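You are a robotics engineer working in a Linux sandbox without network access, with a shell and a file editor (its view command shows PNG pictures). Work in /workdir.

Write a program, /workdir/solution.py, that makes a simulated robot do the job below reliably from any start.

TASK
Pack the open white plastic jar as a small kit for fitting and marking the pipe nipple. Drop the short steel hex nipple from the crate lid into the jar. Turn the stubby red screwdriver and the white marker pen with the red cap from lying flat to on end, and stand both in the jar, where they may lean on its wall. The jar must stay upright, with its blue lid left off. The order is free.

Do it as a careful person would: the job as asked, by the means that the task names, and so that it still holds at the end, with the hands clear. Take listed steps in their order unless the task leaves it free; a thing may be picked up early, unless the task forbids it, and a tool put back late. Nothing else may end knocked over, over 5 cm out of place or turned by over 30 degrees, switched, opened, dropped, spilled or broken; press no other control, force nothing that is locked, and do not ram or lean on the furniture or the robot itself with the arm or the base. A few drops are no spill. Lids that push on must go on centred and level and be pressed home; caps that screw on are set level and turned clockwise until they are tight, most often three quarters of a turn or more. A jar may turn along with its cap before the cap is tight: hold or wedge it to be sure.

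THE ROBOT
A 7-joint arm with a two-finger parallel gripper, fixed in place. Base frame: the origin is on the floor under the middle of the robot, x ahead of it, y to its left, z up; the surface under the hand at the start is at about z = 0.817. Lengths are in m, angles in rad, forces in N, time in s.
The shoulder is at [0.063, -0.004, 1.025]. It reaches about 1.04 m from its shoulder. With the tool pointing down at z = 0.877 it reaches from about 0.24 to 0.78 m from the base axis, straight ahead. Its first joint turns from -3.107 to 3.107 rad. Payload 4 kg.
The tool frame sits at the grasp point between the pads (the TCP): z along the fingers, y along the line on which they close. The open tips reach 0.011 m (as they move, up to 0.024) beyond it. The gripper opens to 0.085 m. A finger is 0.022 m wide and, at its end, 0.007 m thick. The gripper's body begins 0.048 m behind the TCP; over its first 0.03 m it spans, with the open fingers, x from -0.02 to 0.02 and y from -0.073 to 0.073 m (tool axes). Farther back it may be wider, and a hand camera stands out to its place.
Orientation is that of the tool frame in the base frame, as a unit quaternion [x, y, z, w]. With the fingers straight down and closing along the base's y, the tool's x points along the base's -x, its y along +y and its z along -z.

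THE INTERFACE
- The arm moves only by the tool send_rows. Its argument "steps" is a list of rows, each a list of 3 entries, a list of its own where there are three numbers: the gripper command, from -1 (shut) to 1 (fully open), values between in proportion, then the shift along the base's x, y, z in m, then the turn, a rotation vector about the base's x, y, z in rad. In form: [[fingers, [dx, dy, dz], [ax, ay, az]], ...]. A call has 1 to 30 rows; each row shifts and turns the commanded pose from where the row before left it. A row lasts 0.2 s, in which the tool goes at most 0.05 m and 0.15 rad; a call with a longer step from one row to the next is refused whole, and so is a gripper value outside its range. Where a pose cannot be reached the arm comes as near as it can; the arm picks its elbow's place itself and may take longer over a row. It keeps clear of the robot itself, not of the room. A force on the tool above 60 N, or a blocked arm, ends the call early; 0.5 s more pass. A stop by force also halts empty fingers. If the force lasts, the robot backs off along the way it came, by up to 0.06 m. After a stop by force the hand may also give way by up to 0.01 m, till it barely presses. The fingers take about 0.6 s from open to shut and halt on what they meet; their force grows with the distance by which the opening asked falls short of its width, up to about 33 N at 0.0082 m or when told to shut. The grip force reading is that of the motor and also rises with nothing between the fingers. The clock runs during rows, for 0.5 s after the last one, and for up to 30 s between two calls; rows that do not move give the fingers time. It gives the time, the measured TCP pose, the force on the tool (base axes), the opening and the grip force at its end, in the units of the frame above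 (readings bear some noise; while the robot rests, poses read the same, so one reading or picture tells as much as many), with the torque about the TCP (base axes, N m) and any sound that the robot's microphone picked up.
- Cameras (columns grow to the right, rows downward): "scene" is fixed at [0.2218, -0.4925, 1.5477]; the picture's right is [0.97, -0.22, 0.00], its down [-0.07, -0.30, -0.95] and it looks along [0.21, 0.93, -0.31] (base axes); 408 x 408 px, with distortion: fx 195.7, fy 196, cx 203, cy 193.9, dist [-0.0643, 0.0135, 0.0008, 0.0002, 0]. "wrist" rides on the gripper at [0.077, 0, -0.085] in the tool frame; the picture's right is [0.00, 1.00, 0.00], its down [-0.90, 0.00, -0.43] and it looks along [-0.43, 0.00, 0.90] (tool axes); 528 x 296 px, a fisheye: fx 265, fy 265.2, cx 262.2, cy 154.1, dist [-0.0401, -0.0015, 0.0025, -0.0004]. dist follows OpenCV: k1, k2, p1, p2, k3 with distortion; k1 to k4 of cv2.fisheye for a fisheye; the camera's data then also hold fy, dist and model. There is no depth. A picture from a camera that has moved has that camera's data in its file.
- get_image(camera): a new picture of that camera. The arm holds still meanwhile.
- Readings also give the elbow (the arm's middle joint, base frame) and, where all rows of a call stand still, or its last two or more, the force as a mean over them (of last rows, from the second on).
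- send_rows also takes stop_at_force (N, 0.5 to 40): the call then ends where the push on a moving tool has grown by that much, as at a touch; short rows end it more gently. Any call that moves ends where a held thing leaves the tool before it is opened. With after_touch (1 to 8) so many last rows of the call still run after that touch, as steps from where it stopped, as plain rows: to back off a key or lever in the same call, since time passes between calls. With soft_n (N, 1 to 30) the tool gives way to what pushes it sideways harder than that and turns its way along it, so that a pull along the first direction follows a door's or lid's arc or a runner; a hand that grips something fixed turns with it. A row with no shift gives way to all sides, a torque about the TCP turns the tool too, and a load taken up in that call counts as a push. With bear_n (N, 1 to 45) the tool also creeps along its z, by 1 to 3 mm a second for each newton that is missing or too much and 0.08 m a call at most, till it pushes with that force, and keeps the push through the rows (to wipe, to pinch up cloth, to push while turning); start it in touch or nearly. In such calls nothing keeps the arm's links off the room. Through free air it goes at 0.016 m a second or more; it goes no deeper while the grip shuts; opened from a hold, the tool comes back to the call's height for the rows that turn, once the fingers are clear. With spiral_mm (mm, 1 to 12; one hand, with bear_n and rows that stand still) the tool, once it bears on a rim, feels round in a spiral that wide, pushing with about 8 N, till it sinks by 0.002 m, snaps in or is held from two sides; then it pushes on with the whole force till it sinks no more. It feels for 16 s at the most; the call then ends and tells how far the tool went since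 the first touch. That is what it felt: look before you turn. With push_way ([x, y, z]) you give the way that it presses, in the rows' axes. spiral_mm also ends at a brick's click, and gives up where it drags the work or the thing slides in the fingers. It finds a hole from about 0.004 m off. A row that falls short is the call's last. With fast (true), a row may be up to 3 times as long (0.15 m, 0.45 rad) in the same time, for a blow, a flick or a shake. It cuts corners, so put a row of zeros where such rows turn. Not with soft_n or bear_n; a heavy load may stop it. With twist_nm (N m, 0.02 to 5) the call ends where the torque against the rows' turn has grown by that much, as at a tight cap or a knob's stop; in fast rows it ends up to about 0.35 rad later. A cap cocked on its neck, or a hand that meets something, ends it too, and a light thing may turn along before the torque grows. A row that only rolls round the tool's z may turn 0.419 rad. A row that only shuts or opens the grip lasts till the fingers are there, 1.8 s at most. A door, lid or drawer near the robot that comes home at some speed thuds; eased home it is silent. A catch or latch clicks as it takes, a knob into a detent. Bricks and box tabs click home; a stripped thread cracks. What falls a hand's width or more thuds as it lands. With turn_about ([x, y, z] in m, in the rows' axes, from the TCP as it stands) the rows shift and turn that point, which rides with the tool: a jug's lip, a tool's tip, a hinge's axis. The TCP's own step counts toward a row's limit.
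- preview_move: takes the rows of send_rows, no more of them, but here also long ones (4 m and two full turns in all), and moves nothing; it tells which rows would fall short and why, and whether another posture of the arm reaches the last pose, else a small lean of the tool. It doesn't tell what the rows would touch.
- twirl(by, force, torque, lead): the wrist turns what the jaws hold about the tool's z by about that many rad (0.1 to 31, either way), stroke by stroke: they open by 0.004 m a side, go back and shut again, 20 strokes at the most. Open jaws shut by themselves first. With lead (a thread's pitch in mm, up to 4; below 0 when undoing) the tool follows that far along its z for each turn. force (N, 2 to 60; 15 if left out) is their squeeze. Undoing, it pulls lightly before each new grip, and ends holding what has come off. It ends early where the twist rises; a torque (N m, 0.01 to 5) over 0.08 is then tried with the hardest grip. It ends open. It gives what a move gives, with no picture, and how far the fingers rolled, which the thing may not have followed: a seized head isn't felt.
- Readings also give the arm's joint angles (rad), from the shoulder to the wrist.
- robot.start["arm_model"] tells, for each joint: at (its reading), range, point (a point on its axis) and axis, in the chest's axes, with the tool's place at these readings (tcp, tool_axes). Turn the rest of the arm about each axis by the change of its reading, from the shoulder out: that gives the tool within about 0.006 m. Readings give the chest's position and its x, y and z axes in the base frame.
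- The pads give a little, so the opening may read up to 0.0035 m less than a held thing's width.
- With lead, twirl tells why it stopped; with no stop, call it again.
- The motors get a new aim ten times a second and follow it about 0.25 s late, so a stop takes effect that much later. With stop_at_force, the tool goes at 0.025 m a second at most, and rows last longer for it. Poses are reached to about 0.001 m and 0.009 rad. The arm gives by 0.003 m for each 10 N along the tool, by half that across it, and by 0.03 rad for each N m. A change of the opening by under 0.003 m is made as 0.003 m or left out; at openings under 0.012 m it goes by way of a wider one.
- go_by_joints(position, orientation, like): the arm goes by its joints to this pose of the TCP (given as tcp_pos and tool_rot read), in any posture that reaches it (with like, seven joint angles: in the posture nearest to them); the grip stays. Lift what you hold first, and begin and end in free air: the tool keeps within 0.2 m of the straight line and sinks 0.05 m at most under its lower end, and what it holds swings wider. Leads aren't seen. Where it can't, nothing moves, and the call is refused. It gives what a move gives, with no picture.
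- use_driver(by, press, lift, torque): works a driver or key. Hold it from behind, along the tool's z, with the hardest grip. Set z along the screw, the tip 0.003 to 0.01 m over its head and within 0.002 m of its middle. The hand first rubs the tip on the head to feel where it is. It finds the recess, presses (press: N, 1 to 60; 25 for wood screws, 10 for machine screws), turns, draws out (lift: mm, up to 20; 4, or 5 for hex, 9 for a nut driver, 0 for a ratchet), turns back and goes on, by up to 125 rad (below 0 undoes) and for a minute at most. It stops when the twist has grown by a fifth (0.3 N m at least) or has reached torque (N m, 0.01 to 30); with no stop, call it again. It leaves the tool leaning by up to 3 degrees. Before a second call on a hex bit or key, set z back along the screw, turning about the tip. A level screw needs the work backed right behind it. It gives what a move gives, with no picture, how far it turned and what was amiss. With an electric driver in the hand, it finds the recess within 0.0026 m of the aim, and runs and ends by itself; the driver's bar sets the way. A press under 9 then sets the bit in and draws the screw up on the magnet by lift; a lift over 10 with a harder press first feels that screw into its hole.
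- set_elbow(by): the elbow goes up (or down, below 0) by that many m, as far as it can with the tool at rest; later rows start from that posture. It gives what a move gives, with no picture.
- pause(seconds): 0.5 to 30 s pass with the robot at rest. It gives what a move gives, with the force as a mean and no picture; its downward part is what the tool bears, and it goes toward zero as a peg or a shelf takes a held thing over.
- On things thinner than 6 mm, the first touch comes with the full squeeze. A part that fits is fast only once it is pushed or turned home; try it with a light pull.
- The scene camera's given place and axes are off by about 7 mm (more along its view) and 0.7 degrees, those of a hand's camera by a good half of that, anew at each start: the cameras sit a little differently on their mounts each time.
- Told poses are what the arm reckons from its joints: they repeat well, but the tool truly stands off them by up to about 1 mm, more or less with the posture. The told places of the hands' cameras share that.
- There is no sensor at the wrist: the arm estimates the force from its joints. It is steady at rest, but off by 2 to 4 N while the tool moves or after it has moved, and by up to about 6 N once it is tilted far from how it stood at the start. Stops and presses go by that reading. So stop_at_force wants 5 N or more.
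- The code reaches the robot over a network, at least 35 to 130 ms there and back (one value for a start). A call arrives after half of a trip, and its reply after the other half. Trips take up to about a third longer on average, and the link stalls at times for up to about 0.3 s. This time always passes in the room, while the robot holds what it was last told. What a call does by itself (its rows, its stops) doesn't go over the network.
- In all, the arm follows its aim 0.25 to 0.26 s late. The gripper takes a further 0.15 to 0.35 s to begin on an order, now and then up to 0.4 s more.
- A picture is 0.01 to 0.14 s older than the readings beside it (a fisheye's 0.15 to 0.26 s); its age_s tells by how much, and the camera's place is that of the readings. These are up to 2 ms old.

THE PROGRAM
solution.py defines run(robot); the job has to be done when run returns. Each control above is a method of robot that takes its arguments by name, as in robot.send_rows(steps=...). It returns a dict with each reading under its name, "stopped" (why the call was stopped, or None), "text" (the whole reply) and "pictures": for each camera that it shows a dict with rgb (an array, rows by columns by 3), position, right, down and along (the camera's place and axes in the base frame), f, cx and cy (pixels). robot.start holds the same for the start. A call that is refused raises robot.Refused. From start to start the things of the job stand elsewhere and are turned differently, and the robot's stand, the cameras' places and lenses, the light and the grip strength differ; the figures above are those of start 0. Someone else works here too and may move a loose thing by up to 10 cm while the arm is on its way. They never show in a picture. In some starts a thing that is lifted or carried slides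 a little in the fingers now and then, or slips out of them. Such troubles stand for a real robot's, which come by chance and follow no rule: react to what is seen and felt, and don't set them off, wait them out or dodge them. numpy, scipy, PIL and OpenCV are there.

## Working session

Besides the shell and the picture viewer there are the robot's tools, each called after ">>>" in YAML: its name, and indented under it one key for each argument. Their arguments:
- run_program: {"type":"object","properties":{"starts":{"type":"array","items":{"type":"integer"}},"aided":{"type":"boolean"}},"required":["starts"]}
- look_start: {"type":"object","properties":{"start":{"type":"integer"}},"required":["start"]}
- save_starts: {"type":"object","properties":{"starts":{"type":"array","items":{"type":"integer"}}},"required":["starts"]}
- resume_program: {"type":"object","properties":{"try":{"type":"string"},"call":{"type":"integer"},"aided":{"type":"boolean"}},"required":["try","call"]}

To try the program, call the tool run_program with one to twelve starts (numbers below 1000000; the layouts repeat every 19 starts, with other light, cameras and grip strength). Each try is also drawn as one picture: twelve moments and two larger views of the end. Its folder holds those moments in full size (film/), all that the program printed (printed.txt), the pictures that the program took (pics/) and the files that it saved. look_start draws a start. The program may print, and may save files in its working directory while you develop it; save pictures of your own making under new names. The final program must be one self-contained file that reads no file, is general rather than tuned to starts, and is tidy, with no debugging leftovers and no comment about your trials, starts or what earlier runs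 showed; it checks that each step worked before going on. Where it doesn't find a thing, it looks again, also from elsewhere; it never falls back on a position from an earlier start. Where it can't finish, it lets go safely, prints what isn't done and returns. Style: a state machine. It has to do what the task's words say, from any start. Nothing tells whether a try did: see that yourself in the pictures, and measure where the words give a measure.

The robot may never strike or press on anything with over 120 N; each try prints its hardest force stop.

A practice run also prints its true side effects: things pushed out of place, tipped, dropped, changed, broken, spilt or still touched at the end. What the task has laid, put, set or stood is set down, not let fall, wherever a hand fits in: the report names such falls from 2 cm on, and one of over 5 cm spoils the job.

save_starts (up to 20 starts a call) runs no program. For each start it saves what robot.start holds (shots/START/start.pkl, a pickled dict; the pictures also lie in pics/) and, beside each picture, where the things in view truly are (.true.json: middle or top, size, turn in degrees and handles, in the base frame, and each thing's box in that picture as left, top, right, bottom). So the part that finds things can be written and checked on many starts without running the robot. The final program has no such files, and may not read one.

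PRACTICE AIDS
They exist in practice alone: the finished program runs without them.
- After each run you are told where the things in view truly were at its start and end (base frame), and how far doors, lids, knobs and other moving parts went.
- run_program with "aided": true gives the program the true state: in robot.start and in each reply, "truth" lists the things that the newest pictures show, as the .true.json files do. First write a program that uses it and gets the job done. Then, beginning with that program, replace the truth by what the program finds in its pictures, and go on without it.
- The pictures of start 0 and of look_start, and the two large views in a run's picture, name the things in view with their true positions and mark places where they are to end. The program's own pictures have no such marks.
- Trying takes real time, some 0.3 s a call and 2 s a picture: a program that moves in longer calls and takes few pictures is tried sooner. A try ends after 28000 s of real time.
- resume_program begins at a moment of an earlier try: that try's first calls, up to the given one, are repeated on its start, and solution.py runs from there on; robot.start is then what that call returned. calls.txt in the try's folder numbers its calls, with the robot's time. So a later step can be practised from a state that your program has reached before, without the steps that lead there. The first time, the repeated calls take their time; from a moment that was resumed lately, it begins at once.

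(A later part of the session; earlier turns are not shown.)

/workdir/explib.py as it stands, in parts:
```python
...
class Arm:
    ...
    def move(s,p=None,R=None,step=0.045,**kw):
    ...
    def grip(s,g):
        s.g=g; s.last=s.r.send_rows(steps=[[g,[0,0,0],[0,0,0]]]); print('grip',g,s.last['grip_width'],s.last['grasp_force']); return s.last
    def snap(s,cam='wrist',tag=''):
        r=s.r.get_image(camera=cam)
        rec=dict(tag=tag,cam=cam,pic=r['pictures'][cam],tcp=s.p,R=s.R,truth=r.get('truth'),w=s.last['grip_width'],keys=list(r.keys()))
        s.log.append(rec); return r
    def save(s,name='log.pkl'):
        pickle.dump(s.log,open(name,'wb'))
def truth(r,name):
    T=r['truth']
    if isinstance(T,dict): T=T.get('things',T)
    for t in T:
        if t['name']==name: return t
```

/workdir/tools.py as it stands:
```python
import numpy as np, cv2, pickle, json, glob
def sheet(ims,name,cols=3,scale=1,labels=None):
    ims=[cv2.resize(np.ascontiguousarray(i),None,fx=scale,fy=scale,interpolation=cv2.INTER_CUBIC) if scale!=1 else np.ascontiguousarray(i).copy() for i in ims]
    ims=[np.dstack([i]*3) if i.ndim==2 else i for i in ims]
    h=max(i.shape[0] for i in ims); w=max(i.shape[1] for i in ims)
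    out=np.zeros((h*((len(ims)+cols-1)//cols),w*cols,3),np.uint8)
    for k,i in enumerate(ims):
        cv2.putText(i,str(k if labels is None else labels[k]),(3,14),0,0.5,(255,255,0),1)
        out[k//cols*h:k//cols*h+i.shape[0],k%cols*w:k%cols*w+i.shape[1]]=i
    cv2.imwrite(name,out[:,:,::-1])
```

View /workdir/tmp/a.png

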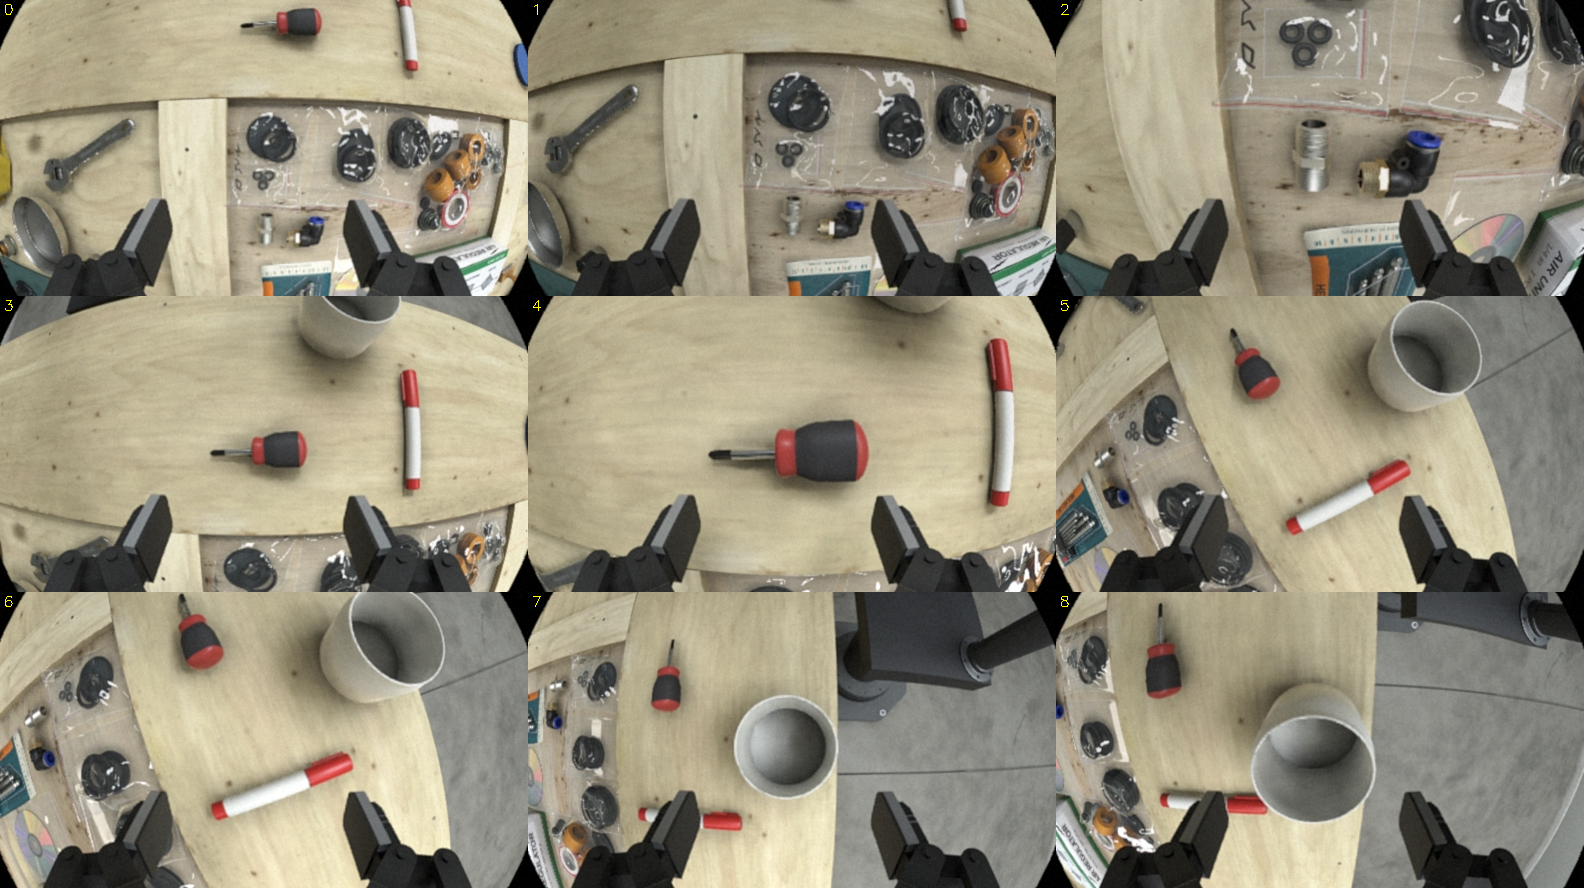

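View /workdir/tmp/b.png

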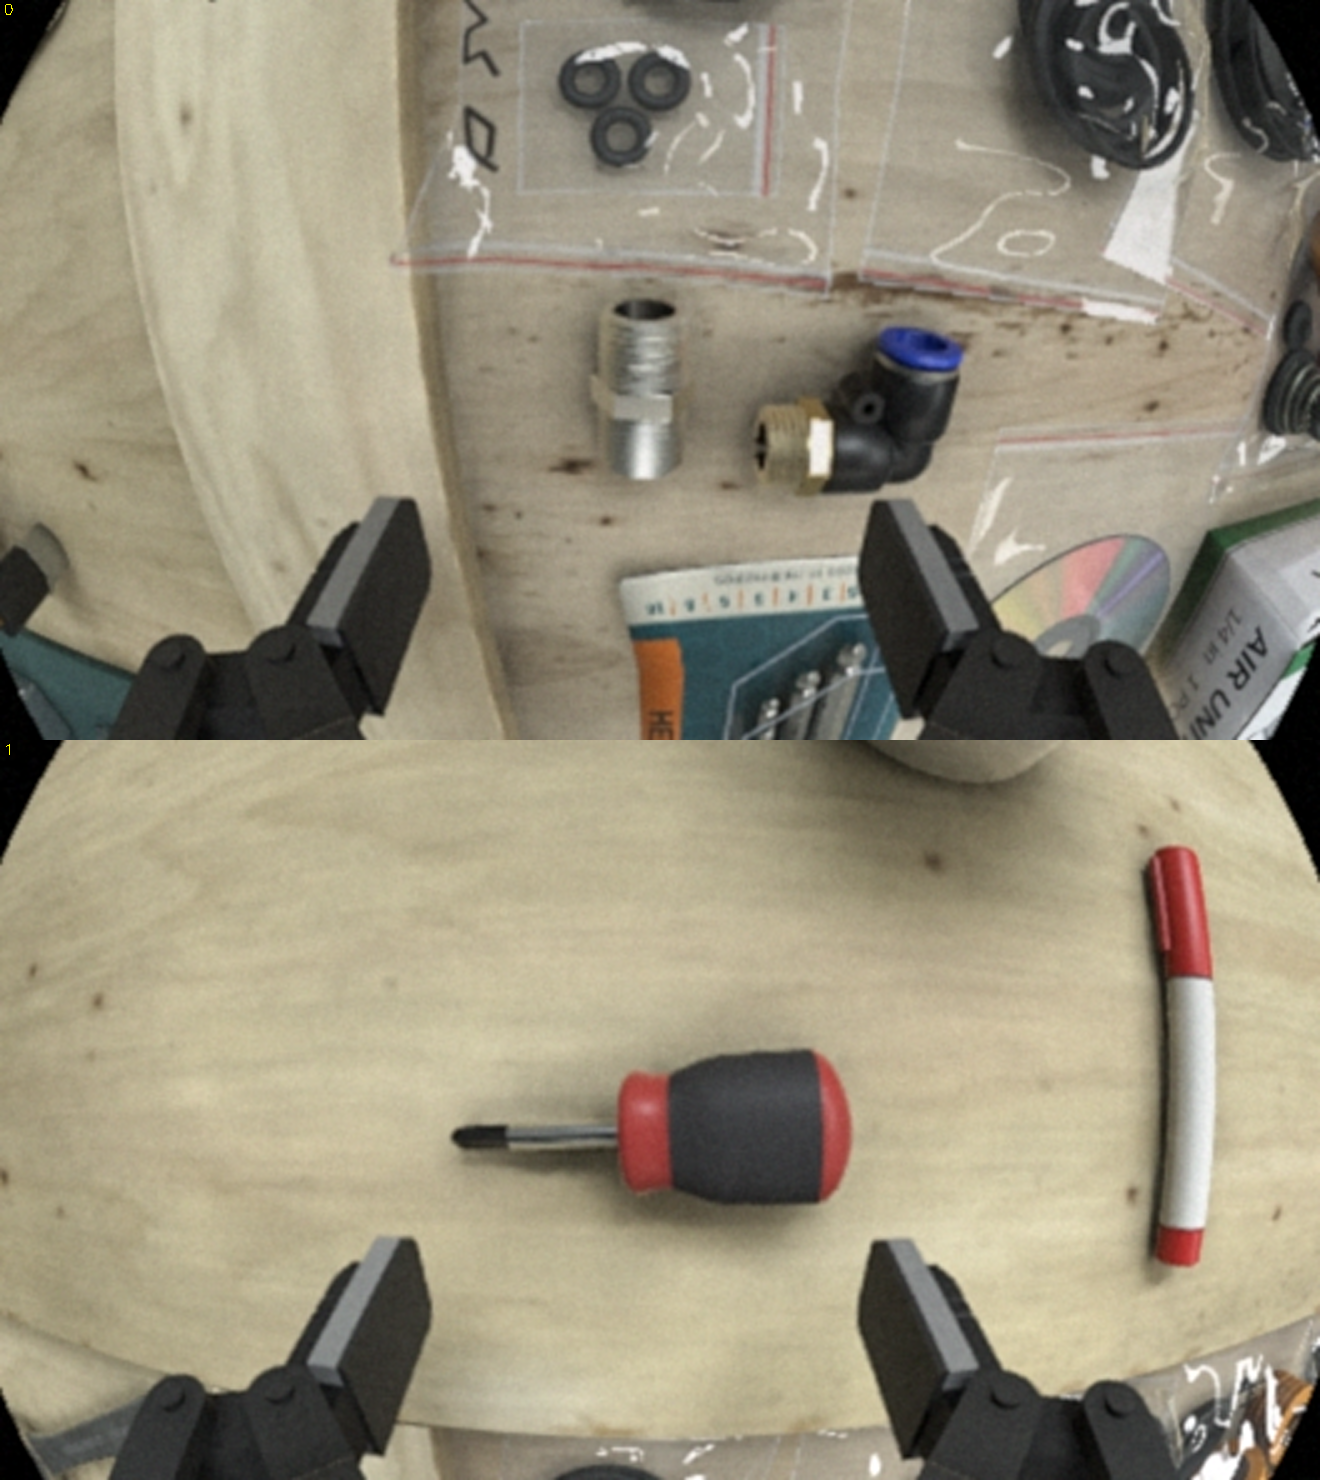

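```bash
cd /workdir; cat >> tools.py <<'EOF'
def project(pic,P):
    d=np.asarray(P,float)-pic['position']
    x,y,z=d@pic['right'],d@pic['down'],d@pic['along']
    k=pic['dist']
    if pic['model']=='fisheye':
        r=np.hypot(x,y)+1e-12; t=np.arctan2(r,z); t2=t*t
        s=t*(1+t2*(k[0]+t2*(k[1]+t2*(k[2]+t2*k[3]))))/r
        a,b=x*s,y*s
    else:
        a,b=x/z,y/z; r2=a*a+b*b; s=1+r2*(k[0]+r2*(k[1]+r2*k[4]))
        a,b=a*s+2*k[2]*a*b+k[3]*(r2+2*a*a),b*s+k[2]*(r2+2*b*b)+2*k[3]*a*b
    return np.stack([pic['cx']+pic['f']*a,pic['cy']+pic['fy']*b],-1)
def ortho(pic,c,half,res,z):
    n=int(round(2*half/res)); g=(np.arange(n)-(n-1)/2)*res
    X,Y=np.meshgrid(c[0]+g,c[1]+g,indexing='ij')
    uv=project(pic,np.stack([X,Y,np.full_like(X,z)],-1)).astype(np.float32)
    return cv2.remap(pic['rgb'],uv[...,0],uv[...,1],cv2.INTER_CUBIC)
def grid(im,res,step=0.01):
    im=im.copy(); n=im.shape[0]; c=(n-1)/2
    for k in range(-30,31):
        for l in range(-30,31):
            cv2.circle(im,(int(round(c+k*step/res)),int(round(c+l*step/res))),2 if (k or l) else 4,(0,255,0),-1)
    return im
EOF
python3 -c "
from tools import *
L=pickle.load(open('runs/003_start0/log.pkl','rb'))
r=0.0002
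sheet([grid(ortho(L[4]['pic'],(0.43,0.246),0.075,r,0.833),r),grid(ortho(L[6]['pic'],(0.411,0.42),0.075,r,0.826),r),grid(ortho(L[7]['pic'],(0.286,0.333),0.075,r,0.905),r),grid(ortho(L[2]['pic'],(0.682,0.231),0.075,r,0.81),r)],'tmp/a.png',cols=2)
print(L[4]['pic']['position'],L[7]['pic']['position'])
"
```

```text
[0.4168 0.2453 0.9815] [0.2841 0.3319 1.1108]
```

View /workdir/tmp/a.png

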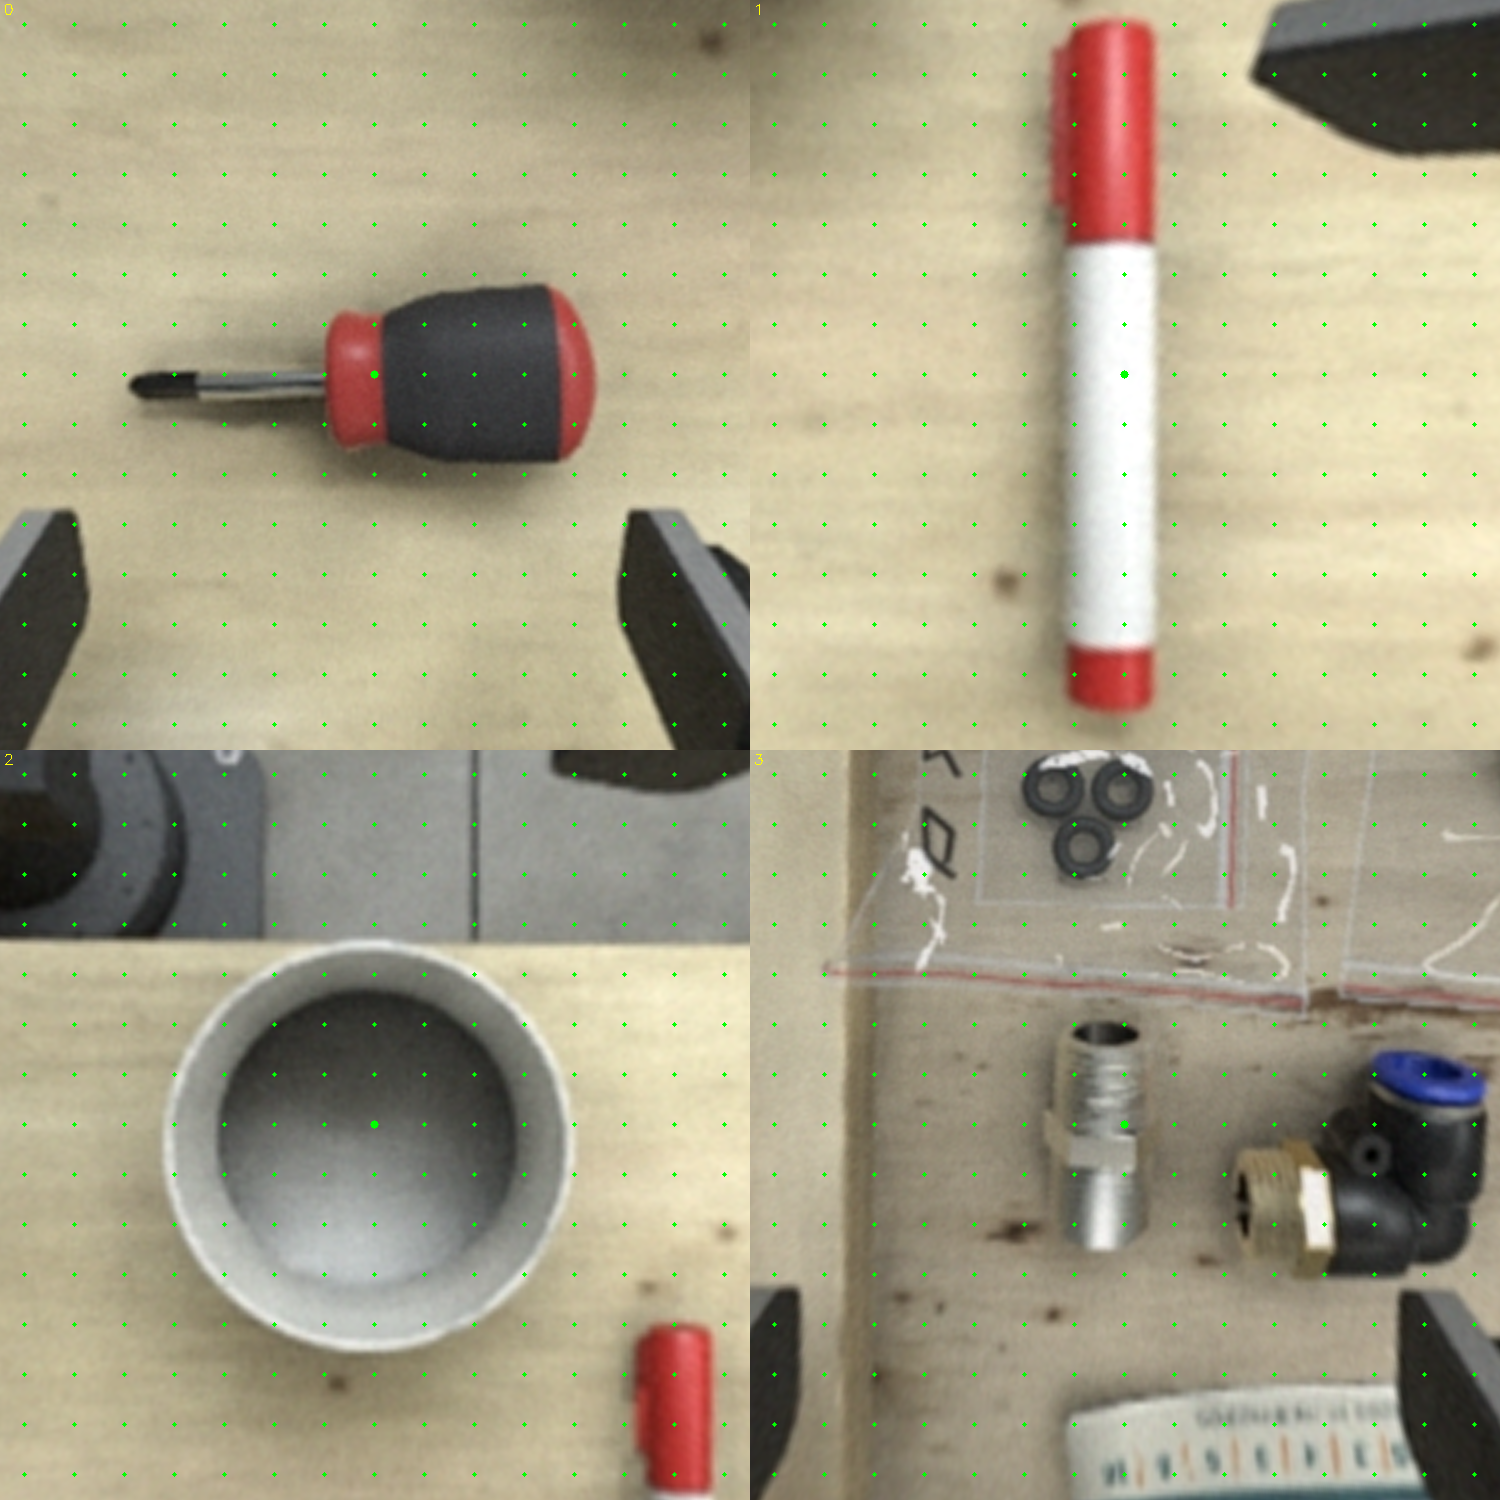

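```bash
cd /workdir; cat > kin.py <<'EOF'
import numpy as np, pickle
from scipy.spatial.transform import Rotation as Rot
d=pickle.load(open('shots/0/start.pkl','rb')); M=d['arm_model']; chest=np.array(d['chest position'])
def fk(q):
    R=np.eye(3); t=np.zeros(3); pts=[];ax=[]
    for qi,a,p,w in zip(q,M['at'],M['point'],M['axis']):
        p=np.array(p); w=np.array(w)/np.linalg.norm(w)
        pts.append(R@p+t+chest); ax.append(R@w)
        Q=Rot.from_rotvec(w*(qi-a)).as_matrix()
        t=t+R@(p-Q@p); R=R@Q
    return R@M['tcp']+t+chest, R@np.array(M['tool_axes']).T, np.array(pts),np.array(ax)
def tool_rot(az, tilt):
    return (Rot.from_euler('z',az)*Rot.from_euler('y',-tilt)).as_matrix()@np.diag([-1.,1,-1])
S=np.array([0.06,0,1.0248]); L1,L2,L3=0.4208,0.3144,0.3095
def ik(p,R):
    w=p-L3*R[:,2]-S; r=np.hypot(w[0],w[1]); D=np.linalg.norm(w)
    q1=np.arctan2(w[1],w[0]); c=(D*D-L1*L1-L2*L2)/(2*L1*L2)
    if abs(c)>1: return None
    q4=np.arccos(c); q2=np.arctan2(r,w[2])-np.arctan2(L2*np.sin(q4),L1+L2*np.cos(q4))
    W=Rot.from_euler('ZY',[q1,q2+q4]).as_matrix().T@R
    a,b,c=Rot.from_matrix(W).as_euler('ZYZ')
    return np.array([q1,q2,0,q4,-a,b,(-c+np.pi+np.pi)%(2*np.pi)-np.pi])
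if __name__=='__main__':
    np.set_printoptions(precision=4,suppress=True)
    for x in fk(np.zeros(7)): print(x)
    for q in ([0.649,0.038,0,1.381,0.002,1.723,2.485],[0.3,0.7,0,1.3,0.6,1.1,-1.0]):
        p,R,_,_=fk(q); print(q,ik(p,R))
EOF
python3 kin.py
```

```text
[0.0599 0.0014 2.0694]
[[-1.  0. -0.]
 [-0. -1.  0.]
 [-0.  0.  1.]]
[[ 0.06    0.      0.8964]
 [ 0.06   -0.0054  1.0248]
 [ 0.06   -0.0117  1.2352]
 [ 0.06   -0.0053  1.4456]
 [ 0.06    0.001   1.6541]
 [ 0.06    0.0012  1.7599]
 [ 0.0599  0.0014  1.9274]]
[[ 0.      0.      1.    ]
 [-0.0001  1.      0.    ]
 [ 0.0001 -0.0001 -1.    ]
 [ 0.      1.     -0.    ]
 [ 0.     -0.     -1.    ]
 [-0.0001  1.     -0.    ]
 [ 0.     -0.     -1.    ]]
[0.649, 0.038, 0, 1.381, 0.002, 1.723, 2.485] [0.6531 0.0379 0.     1.3811 0.0019 1.723  2.4809]
[0.3, 0.7, 0, 1.3, 0.6, 1.1, -1.0] [ 0.3025  0.6999  0.      1.301   0.6001  1.1005 -1.0026]
```

```bash
cd /workdir; cat > tmp/feas.py <<'EOF'
import sys; sys.path.insert(0,'.')
from kin import *
def margin(p,R):
    q=ik(p,R)
    if q is None: return -1
    return min(2.1-q[1],q[3]-0.3,2.53-q[3],3.05-abs(q[4]),2.04-q[5],q[5]-0.2,3.05-abs(q[6]))
for tilt,z in ((-50,0.845),(-50,0.92),(-30,0.84),(-30,0.92),(0,0.84),(0,0.95),(0,1.05),(-25,1.05),(40,0.91),(40,1.02),(60,0.94),(60,1.06)):
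    print('tilt',tilt,'z',z,' (columns: psi-phi 0..345)')
    for r in (0.2,0.25,0.3,0.35,0.4,0.45,0.5,0.55,0.6,0.65,0.7,0.75):
        print('%.2f'%r,''.join('#' if (m:=margin(S*[1,1,0]+[r,0,z],tool_rot(np.radians(a),np.radians(tilt))))>0.15 else '+' if m>0 else '.' for a in range(0,360,15)))
EOF
python3 tmp/feas.py | pr -4 -t -w 220 -l 39
```

```text
tilt -50 z 0.845  (columns: psi-phi 0..345)	       tilt -30 z 0.92	(columns: psi-phi 0..345)	      tilt 0 z 1.05  (columns: psi-phi 0..345)		     tilt 40 z 1.02  (columns: psi-phi 0..345)
0.20 ..+++++...........+++++.			       0.20 .++####++.......++####++			      0.20 .#######################			     0.20 ..++#################++.
0.25 ..++++++.........++++++.			       0.25 .++#####+.......+#####++			      0.25 .#######################			     0.25 .++###################++
0.30 .++####+.........+####++			       0.30 .+#######++...++#######+			      0.30 .#######################			     0.30 .++###################++
0.35 .++#####+.......+#####++			       0.35 .+########++.++########+			      0.35 .#######################			     0.35 .+#########+++#########+
0.40 .+#######+.....+#######+			       0.40 .+#########+.+#########+			      0.40 .#######################			     0.40 .#########++.++#########
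0.45 .++#######.....#######++			       0.45 .+#########+.+#########+			      0.45 .#######################			     0.45 .########+.....+########
0.50 ...+######+...+######+..			       0.50 .+#########+++#########+			      0.50 .#######################			     0.50 .#######+.......+#######
0.55 ....+######+.+######+...			       0.55 ..+#########+#########+.			      0.55 .#######################			     0.55 .#######.........#######
0.60 .....######+.+######....			       0.60 ....########+########...			      0.60 .#######################			     0.60 .######+.........+######
0.65 ......######.######.....			       0.65 .....+#############+....			      0.65 ........................			     0.65 .#####+...........+#####
0.70 .......#####.#####......			       0.70 .......###########......			      0.70 ........................			     0.70 .#####.............#####
0.75 .......+###+.+###+......			       0.75 ........#########.......			      0.75 ........................			     0.75 .####...............####
tilt -50 z 0.92	 (columns: psi-phi 0..345)	       tilt 0 z 0.84  (columns: psi-phi 0..345)		      tilt -25 z 1.05  (columns: psi-phi 0..345)	     tilt 60 z 0.94  (columns: psi-phi 0..345)
0.20 ..++###+.........+###++.			       0.20 ........................			      0.20 .+#####################+			     0.20 ....+###############+...
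0.25 .++#####+.......+#####++			       0.25 .+++++++++++++++++++++++			      0.25 .+#####################+			     0.25 ....+###############+...
0.30 .++#####+.......+#####++			       0.30 .#######################			      0.30 .+#####################+			     0.30 ....#######+++#######...
0.35 .+#######+.....+#######+			       0.35 .#######################			      0.35 .+#####################+			     0.35 ...+######+...+######+..
0.40 .++#######+...+#######++			       0.40 .#######################			      0.40 .+#####################+			     0.40 ...######+.....+######..
0.45 ...+######++.++######+..			       0.45 .#######################			      0.45 .+#####################+			     0.45 ..+#####+.......+#####+.
0.50 ....########.########...			       0.50 .#######################			      0.50 ..++#################++.			     0.50 .+######+.......+######+
0.55 ....+#######.#######+...			       0.55 .#######################			      0.55 ....+###############+...			     0.55 .#######.........#######
0.60 .....#######.#######....			       0.60 .#######################			      0.60 .....+#############+....			     0.60 .######+.........+######
0.65 ......######.######.....			       0.65 .#######################			      0.65 .......###########......			     0.65 .######...........######
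0.70 .......####+.+####......			       0.70 .#######################			      0.70 ........#########.......			     0.70 .#####.............#####
0.75 ........###+.+###.......			       0.75 ........................			      0.75 ..........#####.........			     0.75 .####...............####
tilt -30 z 0.84	 (columns: psi-phi 0..345)	       tilt 0 z 0.95  (columns: psi-phi 0..345)		      tilt 40 z 0.91  (columns: psi-phi 0..345)		     tilt 60 z 1.06  (columns: psi-phi 0..345)
0.20 ..++##+...........+##++.			       0.20 .#######################			      0.20 .....+#############+....			     0.20 ...+#####+++++++#####+..
0.25 .++####+.........+####++			       0.25 .#######################			      0.25 ....+###############+...			     0.25 ...+####++.....++####+..
0.30 .++#####+.......+#####++			       0.30 .#######################			      0.30 ...+#################+..			     0.30 ...+####+.......+####+..
0.35 .+#######++...++#######+			       0.35 .#######################			      0.35 ...+#################+..			     0.35 ..+#####+.......+#####+.
0.40 .+########++.++########+			       0.40 .#######################			      0.40 .++###################++			     0.40 .++#####.........#####++
0.45 .+#########+.+#########+			       0.45 .#######################			      0.45 .+#########+++#########+			     0.45 .+#####+.........+#####+
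0.50 .+#########...#########+			       0.50 .#######################			      0.50 .+########+...+########+			     0.50 .######+.........+######
0.55 .+#########...#########+			       0.55 .#######################			      0.55 .+#######.......#######+			     0.55 .######...........######
0.60 ...+#######+.+#######+..			       0.60 .#######################			      0.60 .+######.........######+			     0.60 .######...........######
0.65 .....######+++######....			       0.65 .#######################			      0.65 .+#####...........#####+			     0.65 .#####.............#####
0.70 ......+#####+#####+.....			       0.70 ........................			      0.70 .+####.............####+			     0.70 .#####.............#####
0.75 ........#########.......			       0.75 ........................			      0.75 .####...............####			     0.75 .+###...............###+
```

```bash
cd /workdir; cat >> explib.py <<'EOF'
S=np.array([0.06,0,1.0248]); L1,L2,L3=0.4208,0.3144,0.3095
def ik(p,R):
    w=p-L3*R[:,2]-S; r=np.hypot(w[0],w[1]); D=np.linalg.norm(w)
    q1=np.arctan2(w[1],w[0]); c=(D*D-L1*L1-L2*L2)/(2*L1*L2)
    if abs(c)>1: return None
    q4=np.arccos(c); q2=np.arctan2(r,w[2])-np.arctan2(L2*np.sin(q4),L1+L2*np.cos(q4))
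    W=Rot.from_euler('ZY',[q1,q2+q4]).as_matrix().T@R
    a,b,c=Rot.from_matrix(W).as_euler('ZYZ')
    return np.array([q1,q2,0,q4,-a,b,(-c+2*np.pi)%(2*np.pi)-np.pi])
def tipz(w): return 0.011+np.sqrt(0.0572**2-(w/2-0.005)**2)-0.0432
def joints(a,p,R):
    p=np.array(p,float); q=ik(p,R)
    a.last=a.r.go_by_joints(position=p.tolist(),orientation=Rot.from_matrix(R).as_quat().tolist(),like=q.tolist())
    print('joints want',np.round(q,2),'got',a.last['joint angles'],'err',np.round(a.p-p,4),'t',a.last['time'])
def width(a,w): a.grip(float(np.clip(w/0.0425-1,-1,1)))
def hd(t): return np.array([np.cos(t),np.sin(t),0])
def phi(p): return np.arctan2(p[1],p[0]-0.06)
def show(r):
    for t in r['truth']:
        if t['name'] in ('steel hex nipple','white parts jar','stubby screwdriver','marker pen','marker cap'): print('   T',t)
def lookdown(a,c,h,tag,j=False):
    R=tool_rot(phi(c)+np.pi,np.radians(-25.5))
    p=np.array([c[0],c[1],h])-R@np.array([0.077,0,-0.085])
    joints(a,p,R) if j else a.move(p,R)
    r=a.snap(tag=tag); show(r); return r
D=np.radians
EOF
cat > exp2.py <<'EOF'
def run(robot):
    a=Arm(robot)
    try: go(a,robot)
    finally: a.save()
def go(a,robot):
    T={n:truth(robot.start,n) for n in ['steel hex nipple','white parts jar','stubby screwdriver','marker pen']}
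    J=np.array(T['white parts jar']['centre']); N=np.array(T['steel hex nipple']['centre'])
    lookdown(a,N,1.1,'nip',True)
    lookdown(a,N,0.98,'nip')
    R=tool_rot(D(T['steel hex nipple']['yaw']+90),0)
    width(a,0.033)
    a.move(N+[0,0,0.07],R); a.snap(tag='niphover')
    a.move([N[0],N[1],0.8+0.002+tipz(0.02)],R,stop_at_force=8)
    a.grip(-1); a.snap(tag='nipheld')
    a.move(a.p+[0,0,0.13]); show(a.snap(tag='nipheld'))
    c=J[:2]+0.015*hd(D(178))[:2]
    a.move([c[0],c[1],0.96]); show(a.snap(tag='nipjar'))
    a.move([c[0],c[1],0.905-0.03+0.024],stop_at_force=6); show(a.snap(tag='nipin'))
    width(a,0.03); show(a.snap(tag='nipin'))
    a.move(a.p+[0,0,0.09]); width(a,0.05)
    r=lookdown(a,J,1.08,'jar')
    Np=np.array(truth(r,'steel hex nipple')['centre'])
    sd=T['stubby screwdriver']; th=D(sd['yaw']); C=np.array(sd['centre'])
    G=C-hd(th)*0.031
    g=D(50); R=tool_rot(th+np.pi,-g)
    zt=0.817+0.003+tipz(0.033)*np.cos(g)+0.011*np.sin(g)
    k=(zt-G[2])/np.cos(g); P=G-k*R[:,2]
    a.move(a.p+[0,0,0.08])
    joints(a,P+[0,0,0.1],R); a.snap(tag='sdhover')
    a.move(P+[0,0,0.03]); a.move(P,stop_at_force=8); a.grip(-1); show(a.snap(tag='sdheld'))
    tip=R.T@(C+hd(th)*0.0475-a.p)
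    a.move(a.p+[0,0,0.1]); show(a.snap(tag='sdheld'))
    a.move(a.p+[0,0,0.07],tool_rot(th+np.pi,D(40))); show(a.snap(tag='sdheld'))
    psi=phi(J)+D(100)
    R=tool_rot(psi,D(35))
    foot=np.array([J[0],J[1],0.824])
    a.move(foot+[0,0,0.11]-R@tip,R); show(a.snap(tag='sdabove'))
    a.move(foot+[0,0,0.015]-R@tip,R); show(a.snap(tag='sdin'))
    r=a.move(foot+[0,0,-0.01]-R@tip,R,stop_at_force=5); print(r['text'],'tip',a.p+a.R@tip); show(a.snap(tag='sdin'))
    width(a,0.043); show(a.snap(tag='sdrel'))
    a.move(a.p-0.07*R[:,2]+[0,0,0.02]); show(a.snap(tag='sdrel'))
    a.move(a.p+[0,0,0.08])
    lookdown(a,J,1.1,'jar')
    a.r.pause(seconds=20); show(a.snap(tag='jar'))
EOF
cat explib.py exp2.py > solution.py
```

```text
(no output)
```

>>> run_program:
  starts: [0]
  aided: true

```text
start 0: the program ran to its end; ended at 81 s after 48 calls; force stops 0; side effects: none; picture: runs/004_start0/film.png
truly, at the start (base frame, m): steel hex nipple middle [0.682, 0.231, 0.81], turned 88.0 degrees; white parts jar middle [0.286, 0.333, 0.861], turned -153.0 degrees; stubby screwdriver middle [0.43, 0.246, 0.833], turned -86.0 degrees; marker pen middle [0.411, 0.42, 0.826], turned -90.0 degrees; marker cap middle [0.359, 0.419, 0.825], turned -90.0 degrees
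truly, at the end (base frame, m): steel hex nipple middle [0.27, 0.334, 0.831], turned 88.0 degrees; white parts jar middle [0.286, 0.333, 0.861], turned -153.0 degrees; stubby screwdriver middle [0.378, 0.375, 0.83], turned 128.0 degrees; marker pen middle [0.404, 0.413, 0.826], turned 71.0 degrees; marker cap middle [0.355, 0.43, 0.827], turned 71.0 degrees; 53 mm O-ring middle [0.566, 0.233, 0.804], turned -90.0 degrees; flat flange gasket middle [0.567, 0.235, 0.801], turned -90.0 degrees; 45 mm O-ring middle [0.574, 0.246, 0.808], turned -90.0 degrees; 9 x 16 x 3.5 mm stem seal middle [0.572, 0.241, 0.803], turned -90.0 degrees; 28 x 50 x 5 mm rod seal middle [0.578, 0.347, 0.804], turned -90.0 degrees; 43 x 59 x 6.5 mm piston seal middle [0.565, 0.426, 0.812], turned -90.0 degrees; 64 mm O-ring middle [0.571, 0.427, 0.817], turned -90.0 degrees; grey rubber washer middle [0.584, 0.345, 0.801], turned -90.0 degrees; grey rubber diaphragm middle [0.567, 0.426, 0.801], turned -90.0 degrees; 28 x 50 x 7 mm rod seal middle [0.596, 0.343, 0.81], turned -90.0 degrees; 42 x 65 x 7 mm piston seal middle [0.573, 0.425, 0.805], turned -90.0 degrees
 'foot_top_z': [0.821, 0.842]}
   T {'name': 'white parts jar', 'centre': [0.286, 0.333, 0.861], 'size': [0.088, 0.088, 0.088], 'yaw': -153.0, 'tilt': 0, 'foot_top_z': [0.817, 0.905]}
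   T {'name': 'stubby screwdriver', 'centre': [0.378, 0.375, 0.83], 'size': [0.095, 0.036, 0.033], 'yaw': 128.0, 'tilt': 114, 'foot_top_z': [0.798, 0.862], 'handles': [[0.394, 0.355, 0.835]]}
   T {'name': 'marker pen', 'centre': [0.404, 0.413, 0.826], 'size': [0.018, 0.018, 0.123], 'yaw': 71.0, 'tilt': 90, 'foot_top_z': [0.815, 0.836]}
   T {'name': 'marker cap', 'centre': [0.355, 0.43, 0.827], 'size': [0.02, 0.018, 0.043], 'yaw': 71.0, 'tilt': 90, 'foot_top_z': [0.815, 0.839]}
move err [0.0002 0.0003 0.0004] 0.002 F [-1.3, -0.9, 0.1] w 0.0436 0.0 q [0.159, 0.527, -0.597, 1.368, -0.26, 1.581, -1.124]
move err [-0.      0.0004 -0.0003] 0.0034 F [-0.1, 0.4, -0.5] w 0.0436 0.1 q [0.093, -0.056, -0.82, 2.201, -0.127, 0.536, 0.152]
   T {'name': 'steel hex nipple', 'centre': [0.27, 0.334, 0.831], 'size': [0.024, 0.021, 0.037], 'yaw': 88.0, 'tilt': 90, 'foot_top_z': [0.821, 0.842]}
   T {'name': 'white parts jar', 'centre': [0.286, 0.333, 0.861], 'size': [0.088, 0.088, 0.088], 'yaw': -153.0, 'tilt': 0, 'foot_top_z': [0.817, 0.905]}
   T {'name': 'stubby screwdriver', 'centre': [0.378, 0.375, 0.83], 'size': [0.095, 0.036, 0.033], 'yaw': 128.0, 'tilt': 114, 'foot_top_z': [0.798, 0.862], 'handles': [[0.394, 0.355, 0.835]]}
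   T {'name': 'marker pen', 'centre': [0.404, 0.413, 0.826], 'size': [0.018, 0.018, 0.123], 'yaw': 71.0, 'tilt': 90, 'foot_top_z': [0.815, 0.836]}
   T {'name': 'marker cap', 'centre': [0.355, 0.43, 0.827], 'size': [0.02, 0.018, 0.043], 'yaw': 71.0, 'tilt': 90, 'foot_top_z': [0.815, 0.839]}
   T {'name': 'steel hex nipple', 'centre': [0.27, 0.334, 0.831], 'size': [0.024, 0.021, 0.037], 'yaw': 88.0, 'tilt': 90, 'foot_top_z': [0.821, 0.842]}
   T {'name': 'white parts jar', 'centre': [0.286, 0.333, 0.861], 'size': [0.088, 0.088, 0.088], 'yaw': -153.0, 'tilt': 0, 'foot_top_z': [0.817, 0.905]}
   T {'name': 'stubby screwdriver', 'centre': [0.378, 0.375, 0.83], 'size': [0.095, 0.036, 0.033], 'yaw': 128.0, 'tilt': 114, 'foot_top_z': [0.798, 0.862], 'handles': [[0.394, 0.355, 0.835]]}
   T {'name': 'marker pen', 'centre': [0.404, 0.413, 0.826], 'size': [0.018, 0.018, 0.123], 'yaw': 71.0, 'tilt': 90, 'foot_top_z': [0.815, 0.836]}
   T {'name': 'marker cap', 'centre': [0.355, 0.43, 0.827], 'size': [0.02, 0.018, 0.043], 'yaw': 71.0, 'tilt': 90, 'foot_top_z': [0.815, 0.839]}
```

```bash
cd /workdir; grep -v "marker\|white parts" runs/004_start0/printed.txt | cut -c1-220; python3 -c "
from tools import *
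L=pickle.load(open('runs/004_start0/log.pkl','rb'))
print(len(L))
sheet([l['pic']['rgb'] for l in L[:9]],'tmp/a.png',labels=[l['tag'] for l in L[:9]])
sheet([l['pic']['rgb'] for l in L[9:]],'tmp/b.png',labels=[l['tag'] for l in L[9:]])
"
```

```text
joints want [0.36 0.52 0.   1.45 0.   0.73 0.  ] got [0.363, 0.513, 0.016, 1.457, -0.016, 0.724, 0.017] err [-0.0004  0.0001 -0.0003] t 7.9
   T {'name': 'steel hex nipple', 'centre': [0.682, 0.231, 0.81], 'size': [0.024, 0.021, 0.037], 'yaw': 88.0, 'tilt': 90, 'foot_top_z': [0.8, 0.821]}
   T {'name': 'stubby screwdriver', 'centre': [0.43, 0.246, 0.833], 'size': [0.095, 0.036, 0.033], 'yaw': -86.0, 'tilt': 0, 'foot_top_z': [0.817, 0.85], 'handles': [[0.428, 0.272, 0.833]]}
move err [-0.0001 -0.0001  0.0002] 0.0063 F [-1.2, 0.2, 0.0] w 0.0852 0.1 q [0.363, 0.667, 0.014, 1.616, -0.016, 0.417, 0.01]
   T {'name': 'steel hex nipple', 'centre': [0.682, 0.231, 0.81], 'size': [0.024, 0.021, 0.037], 'yaw': 88.0, 'tilt': 90, 'foot_top_z': [0.8, 0.821]}
   T {'name': 'stubby screwdriver', 'centre': [0.43, 0.246, 0.833], 'size': [0.095, 0.036, 0.033], 'yaw': -86.0, 'tilt': 0, 'foot_top_z': [0.817, 0.85], 'handles': [[0.428, 0.272, 0.833]]}
grip -0.22352941176470587 0.0332 0.0
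move err [0.0003 0.0001 0.0003] 0.0022 F [-1.0, -0.1, 0.0] w 0.0332 0.1 q [0.398, 1.002, 0.134, 0.766, -0.115, 1.377, -0.339]
move err [ 0.0006  0.0002 -0.0005] 0.0022 F [-1.7, -0.1, 0.7] w 0.0332 0.1 q [0.4, 1.049, 0.129, 0.843, -0.117, 1.253, -0.333]
grip -1 0.024 33.0
move err [-0.0009 -0.0002 -0.0007] 0.0045 F [-0.4, 0.5, -1.6] w 0.024 32.7 q [0.386, 0.977, 0.131, 0.578, -0.11, 1.592, -0.349]
   T {'name': 'steel hex nipple', 'centre': [0.682, 0.232, 0.939], 'size': [0.024, 0.021, 0.037], 'yaw': 88.0, 'tilt': 90, 'foot_top_z': [0.929, 0.95]}
   T {'name': 'stubby screwdriver', 'centre': [0.43, 0.246, 0.833], 'size': [0.095, 0.036, 0.033], 'yaw': -86.0, 'tilt': 0, 'foot_top_z': [0.817, 0.85], 'handles': [[0.428, 0.272, 0.833]]}
move err [0.0002 0.0003 0.0001] 0.0028 F [-0.2, 0.0, -0.1] w 0.024 32.5 q [1.023, 0.293, 0.028, 1.803, -0.012, 1.042, -1.023]
   T {'name': 'steel hex nipple', 'centre': [0.271, 0.334, 0.944], 'size': [0.024, 0.021, 0.037], 'yaw': 88.0, 'tilt': 90, 'foot_top_z': [0.934, 0.955]}
   T {'name': 'stubby screwdriver', 'centre': [0.43, 0.246, 0.833], 'size': [0.095, 0.036, 0.033], 'yaw': -86.0, 'tilt': 0, 'foot_top_z': [0.817, 0.85], 'handles': [[0.428, 0.272, 0.833]]}
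move err [ 0.0003 -0.      0.0001] 0.002 F [-1.2, -0.2, 1.1] w 0.024 33.2 q [1.018, 0.382, 0.023, 1.906, -0.014, 0.852, -1.021]
   T {'name': 'steel hex nipple', 'centre': [0.271, 0.334, 0.883], 'size': [0.024, 0.021, 0.037], 'yaw': 88.0, 'tilt': 90, 'foot_top_z': [0.873, 0.894]}
   T {'name': 'stubby screwdriver', 'centre': [0.43, 0.246, 0.833], 'size': [0.095, 0.036, 0.033], 'yaw': -86.0, 'tilt': 0, 'foot_top_z': [0.817, 0.85], 'handles': [[0.428, 0.272, 0.833]]}
grip -0.2941176470588236 0.0304 0.1
   T {'name': 'steel hex nipple', 'centre': [0.27, 0.334, 0.831], 'size': [0.024, 0.021, 0.037], 'yaw': 88.0, 'tilt': 90, 'foot_top_z': [0.821, 0.842]}
   T {'name': 'stubby screwdriver', 'centre': [0.43, 0.246, 0.833], 'size': [0.095, 0.036, 0.033], 'yaw': -86.0, 'tilt': 0, 'foot_top_z': [0.817, 0.85], 'handles': [[0.428, 0.272, 0.833]]}
move err [-0.0005  0.0006  0.0003] 0.0045 F [-0.9, -0.4, -1.0] w 0.0304 0.0 q [1.016, 0.258, 0.019, 1.747, -0.009, 1.131, -1.028]
grip 0.17647058823529416 0.0504 0.1
move err [ 0.0003 -0.0007  0.0006] 0.0069 F [-0.3, 0.7, -0.4] w 0.0504 0.1 q [0.916, -0.023, -0.059, 2.265, 0.014, 0.452, -0.017]
   T {'name': 'steel hex nipple', 'centre': [0.27, 0.334, 0.831], 'size': [0.024, 0.021, 0.037], 'yaw': 88.0, 'tilt': 90, 'foot_top_z': [0.821, 0.842]}
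   T {'name': 'stubby screwdriver', 'centre': [0.43, 0.246, 0.833], 'size': [0.095, 0.036, 0.033], 'yaw': -86.0, 'tilt': 0, 'foot_top_z': [0.817, 0.85], 'handles': [[0.428, 0.272, 0.833]]}
move err [-0.0004  0.0003  0.0003] 0.0046 F [-1.1, -0.3, -0.4] w 0.0504 0.0 q [0.99, -0.14, 0.016, 2.072, 0.007, 0.763, -0.002]
joints want [ 0.98  0.96  0.    1.02  0.51  1.88 -2.51] got [0.981, 0.953, -0.002, 1.025, 0.515, 1.874, -2.512] err [0.0003 0.0003 0.0004] t 38.9
move err [-0.0003 -0.0003 -0.0002] 0.0035 F [-0.9, -1.3, 0.7] w 0.0504 0.1 q [0.986, 1.042, 0.01, 1.077, 0.492, 1.749, -2.578]
move err [-0.0001 -0.0006 -0.0004] 0.0027 F [-0.2, -2.1, 0.5] w 0.0504 0.0 q [0.988, 1.086, 0.014, 1.087, 0.483, 1.7, -2.599]
grip -1 0.0356 32.9
   T {'name': 'steel hex nipple', 'centre': [0.27, 0.334, 0.831], 'size': [0.024, 0.021, 0.037], 'yaw': 88.0, 'tilt': 90, 'foot_top_z': [0.821, 0.842]}
   T {'name': 'stubby screwdriver', 'centre': [0.429, 0.246, 0.834], 'size': [0.095, 0.036, 0.033], 'yaw': -86.0, 'tilt': 1, 'foot_top_z': [0.817, 0.85], 'handles': [[0.427, 0.271, 0.833]]}
stopped stopped in row 3: the held thing left the tool; the commanded pose is now the measured one
move err [ 0.0002 -0.0002  0.001 ] 0.0035 F [0.0, -1.4, 0.7] w 0.0248 0.2 q [0.984, 0.949, 0.01, 1.028, 0.506, 1.869, -2.505]
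   T {'name': 'steel hex nipple', 'centre': [0.27, 0.334, 0.831], 'size': [0.024, 0.021, 0.037], 'yaw': 88.0, 'tilt': 90, 'foot_top_z': [0.821, 0.842]}
   T {'name': 'stubby screwdriver', 'centre': [0.38, 0.374, 0.832], 'size': [0.095, 0.036, 0.033], 'yaw': 129.0, 'tilt': 110, 'foot_top_z': [0.805, 0.86], 'handles': [[0.397, 0.355, 0.835]]}
move err [-0.0001  0.0002  0.0003] 0.0027 F [-0.9, -0.4, -0.5] w 0.0 26.1 q [-0.094, 0.347, -0.431, 1.831, -0.681, 0.935, -1.401]
   T {'name': 'steel hex nipple', 'centre': [0.27, 0.334, 0.831], 'size': [0.024, 0.021, 0.037], 'yaw': 88.0, 'tilt': 90, 'foot_top_z': [0.821, 0.842]}
   T {'name': 'stubby screwdriver', 'centre': [0.378, 0.375, 0.83], 'size': [0.095, 0.036, 0.033], 'yaw': 128.0, 'tilt': 114, 'foot_top_z': [0.798, 0.862], 'handles': [[0.394, 0.355, 0.835]]}
move err [ 0.0002  0.0004 -0.0002] 0.0031 F [-0.7, -0.5, -0.6] w 0.0 26.0 q [0.204, 0.517, -0.593, 1.522, -0.284, 1.429, -1.115]
   T {'name': 'steel hex nipple', 'centre': [0.27, 0.334, 0.831], 'size': [0.024, 0.021, 0.037], 'yaw': 88.0, 'tilt': 90, 'foot_top_z': [0.821, 0.842]}
   T {'name': 'stubby screwdriver', 'centre': [0.378, 0.375, 0.83], 'size': [0.095, 0.036, 0.033], 'yaw': 128.0, 'tilt': 114, 'foot_top_z': [0.798, 0.862], 'handles': [[0.394, 0.355, 0.835]]}
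move err [-0.0009 -0.0002 -0.0008] 0.0071 F [-1.4, -0.8, 0.0] w 0.0 26.1 q [0.213, 0.644, -0.581, 1.674, -0.239, 1.182, -1.038]
   T {'name': 'steel hex nipple', 'centre': [0.27, 0.334, 0.831], 'size': [0.024, 0.021, 0.037], 'yaw': 88.0, 'tilt': 90, 'foot_top_z': [0.821, 0.842]}
   T {'name': 'stubby screwdriver', 'centre': [0.378, 0.375, 0.83], 'size': [0.095, 0.036, 0.033], 'yaw': 128.0, 'tilt': 114, 'foot_top_z': [0.798, 0.862], 'handles': [[0.394, 0.355, 0.835]]}
move err [0.0012 0.0003 0.0007] 0.0094 F [-0.3, -0.5, 1.1] w 0.0 25.9 q [0.222, 0.674, -0.565, 1.705, -0.23, 1.114, -1.025]
time: 53.2
tcp_pos: [0.2893, 0.3319, 0.9064]
tool_rot: [0.933, -0.203, -0.291, -0.064]
contact_force: [-0.3, -0.5, 1.1]
torque: [-0.15, -0.18, 0.11]
grip_width: 0.0
grasp_force: 25.9
joint angles: [0.222, 0.674, -0.565, 1.705, -0.23, 1.114, -1.025]
elbow: [0.3149, 0.051, 1.356]
joints allow a turn about the tool's z of: [2.443, -5.411]
chest position: [-0.0, 0.0, 1.0248]
chest axes: [[1.0, 0.0, 0.0], [0.0, 1.0, 0.0], [0.0, 0.0, 1.0]] tip [0.28774334 0.33324321 0.81468086]
   T {'name': 'steel hex nipple', 'centre': [0.27, 0.334, 0.831], 'size': [0.024, 0.021, 0.037], 'yaw': 88.0, 'tilt': 90, 'foot_top_z': [0.821, 0.842]}
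   T {'name': 'stubby screwdriver', 'centre': [0.378, 0.375, 0.83], 'size': [0.095, 0.036, 0.033], 'yaw': 128.0, 'tilt': 114, 'foot_top_z': [0.798, 0.862], 'handles': [[0.394, 0.355, 0.835]]}
grip 0.011764705882352677 0.0436 0.1
   T {'name': 'steel hex nipple', 'centre': [0.27, 0.334, 0.831], 'size': [0.024, 0.021, 0.037], 'yaw': 88.0, 'tilt': 90, 'foot_top_z': [0.821, 0.842]}
   T {'name': 'stubby screwdriver', 'centre': [0.378, 0.375, 0.83], 'size': [0.095, 0.036, 0.033], 'yaw': 128.0, 'tilt': 114, 'foot_top_z': [0.798, 0.862], 'handles': [[0.394, 0.355, 0.835]]}
move err [-0.0006 -0.0002 -0.0001] 0.0028 F [-1.9, -0.6, -0.3] w 0.0436 0.1 q [0.169, 0.597, -0.56, 1.525, -0.237, 1.374, -1.04]
   T {'name': 'steel hex nipple', 'centre': [0.27, 0.334, 0.831], 'size': [0.024, 0.021, 0.037], 'yaw': 88.0, 'tilt': 90, 'foot_top_z': [0.821, 0.842]}
   T {'name': 'stubby screwdriver', 'centre': [0.378, 0.375, 0.83], 'size': [0.095, 0.036, 0.033], 'yaw': 128.0, 'tilt': 114, 'foot_top_z': [0.798, 0.862], 'handles': [[0.394, 0.355, 0.835]]}
move err [0.0002 0.0003 0.0004] 0.002 F [-1.3, -0.9, 0.1] w 0.0436 0.0 q [0.159, 0.527, -0.597, 1.368, -0.26, 1.581, -1.124]
move err [-0.      0.0004 -0.0003] 0.0034 F [-0.1, 0.4, -0.5] w 0.0436 0.1 q [0.093, -0.056, -0.82, 2.201, -0.127, 0.536, 0.152]
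   T {'name': 'steel hex nipple', 'centre': [0.27, 0.334, 0.831], 'size': [0.024, 0.021, 0.037], 'yaw': 88.0, 'tilt': 90, 'foot_top_z': [0.821, 0.842]}
   T {'name': 'stubby screwdriver', 'centre': [0.378, 0.375, 0.83], 'size': [0.095, 0.036, 0.033], 'yaw': 128.0, 'tilt': 114, 'foot_top_z': [0.798, 0.862], 'handles': [[0.394, 0.355, 0.835]]}
   T {'name': 'steel hex nipple', 'centre': [0.27, 0.334, 0.831], 'size': [0.024, 0.021, 0.037], 'yaw': 88.0, 'tilt': 90, 'foot_top_z': [0.821, 0.842]}
   T {'name': 'stubby screwdriver', 'centre': [0.378, 0.375, 0.83], 'size': [0.095, 0.036, 0.033], 'yaw': 128.0, 'tilt': 114, 'foot_top_z': [0.798, 0.862], 'handles': [[0.394, 0.355, 0.835]]}
20
```

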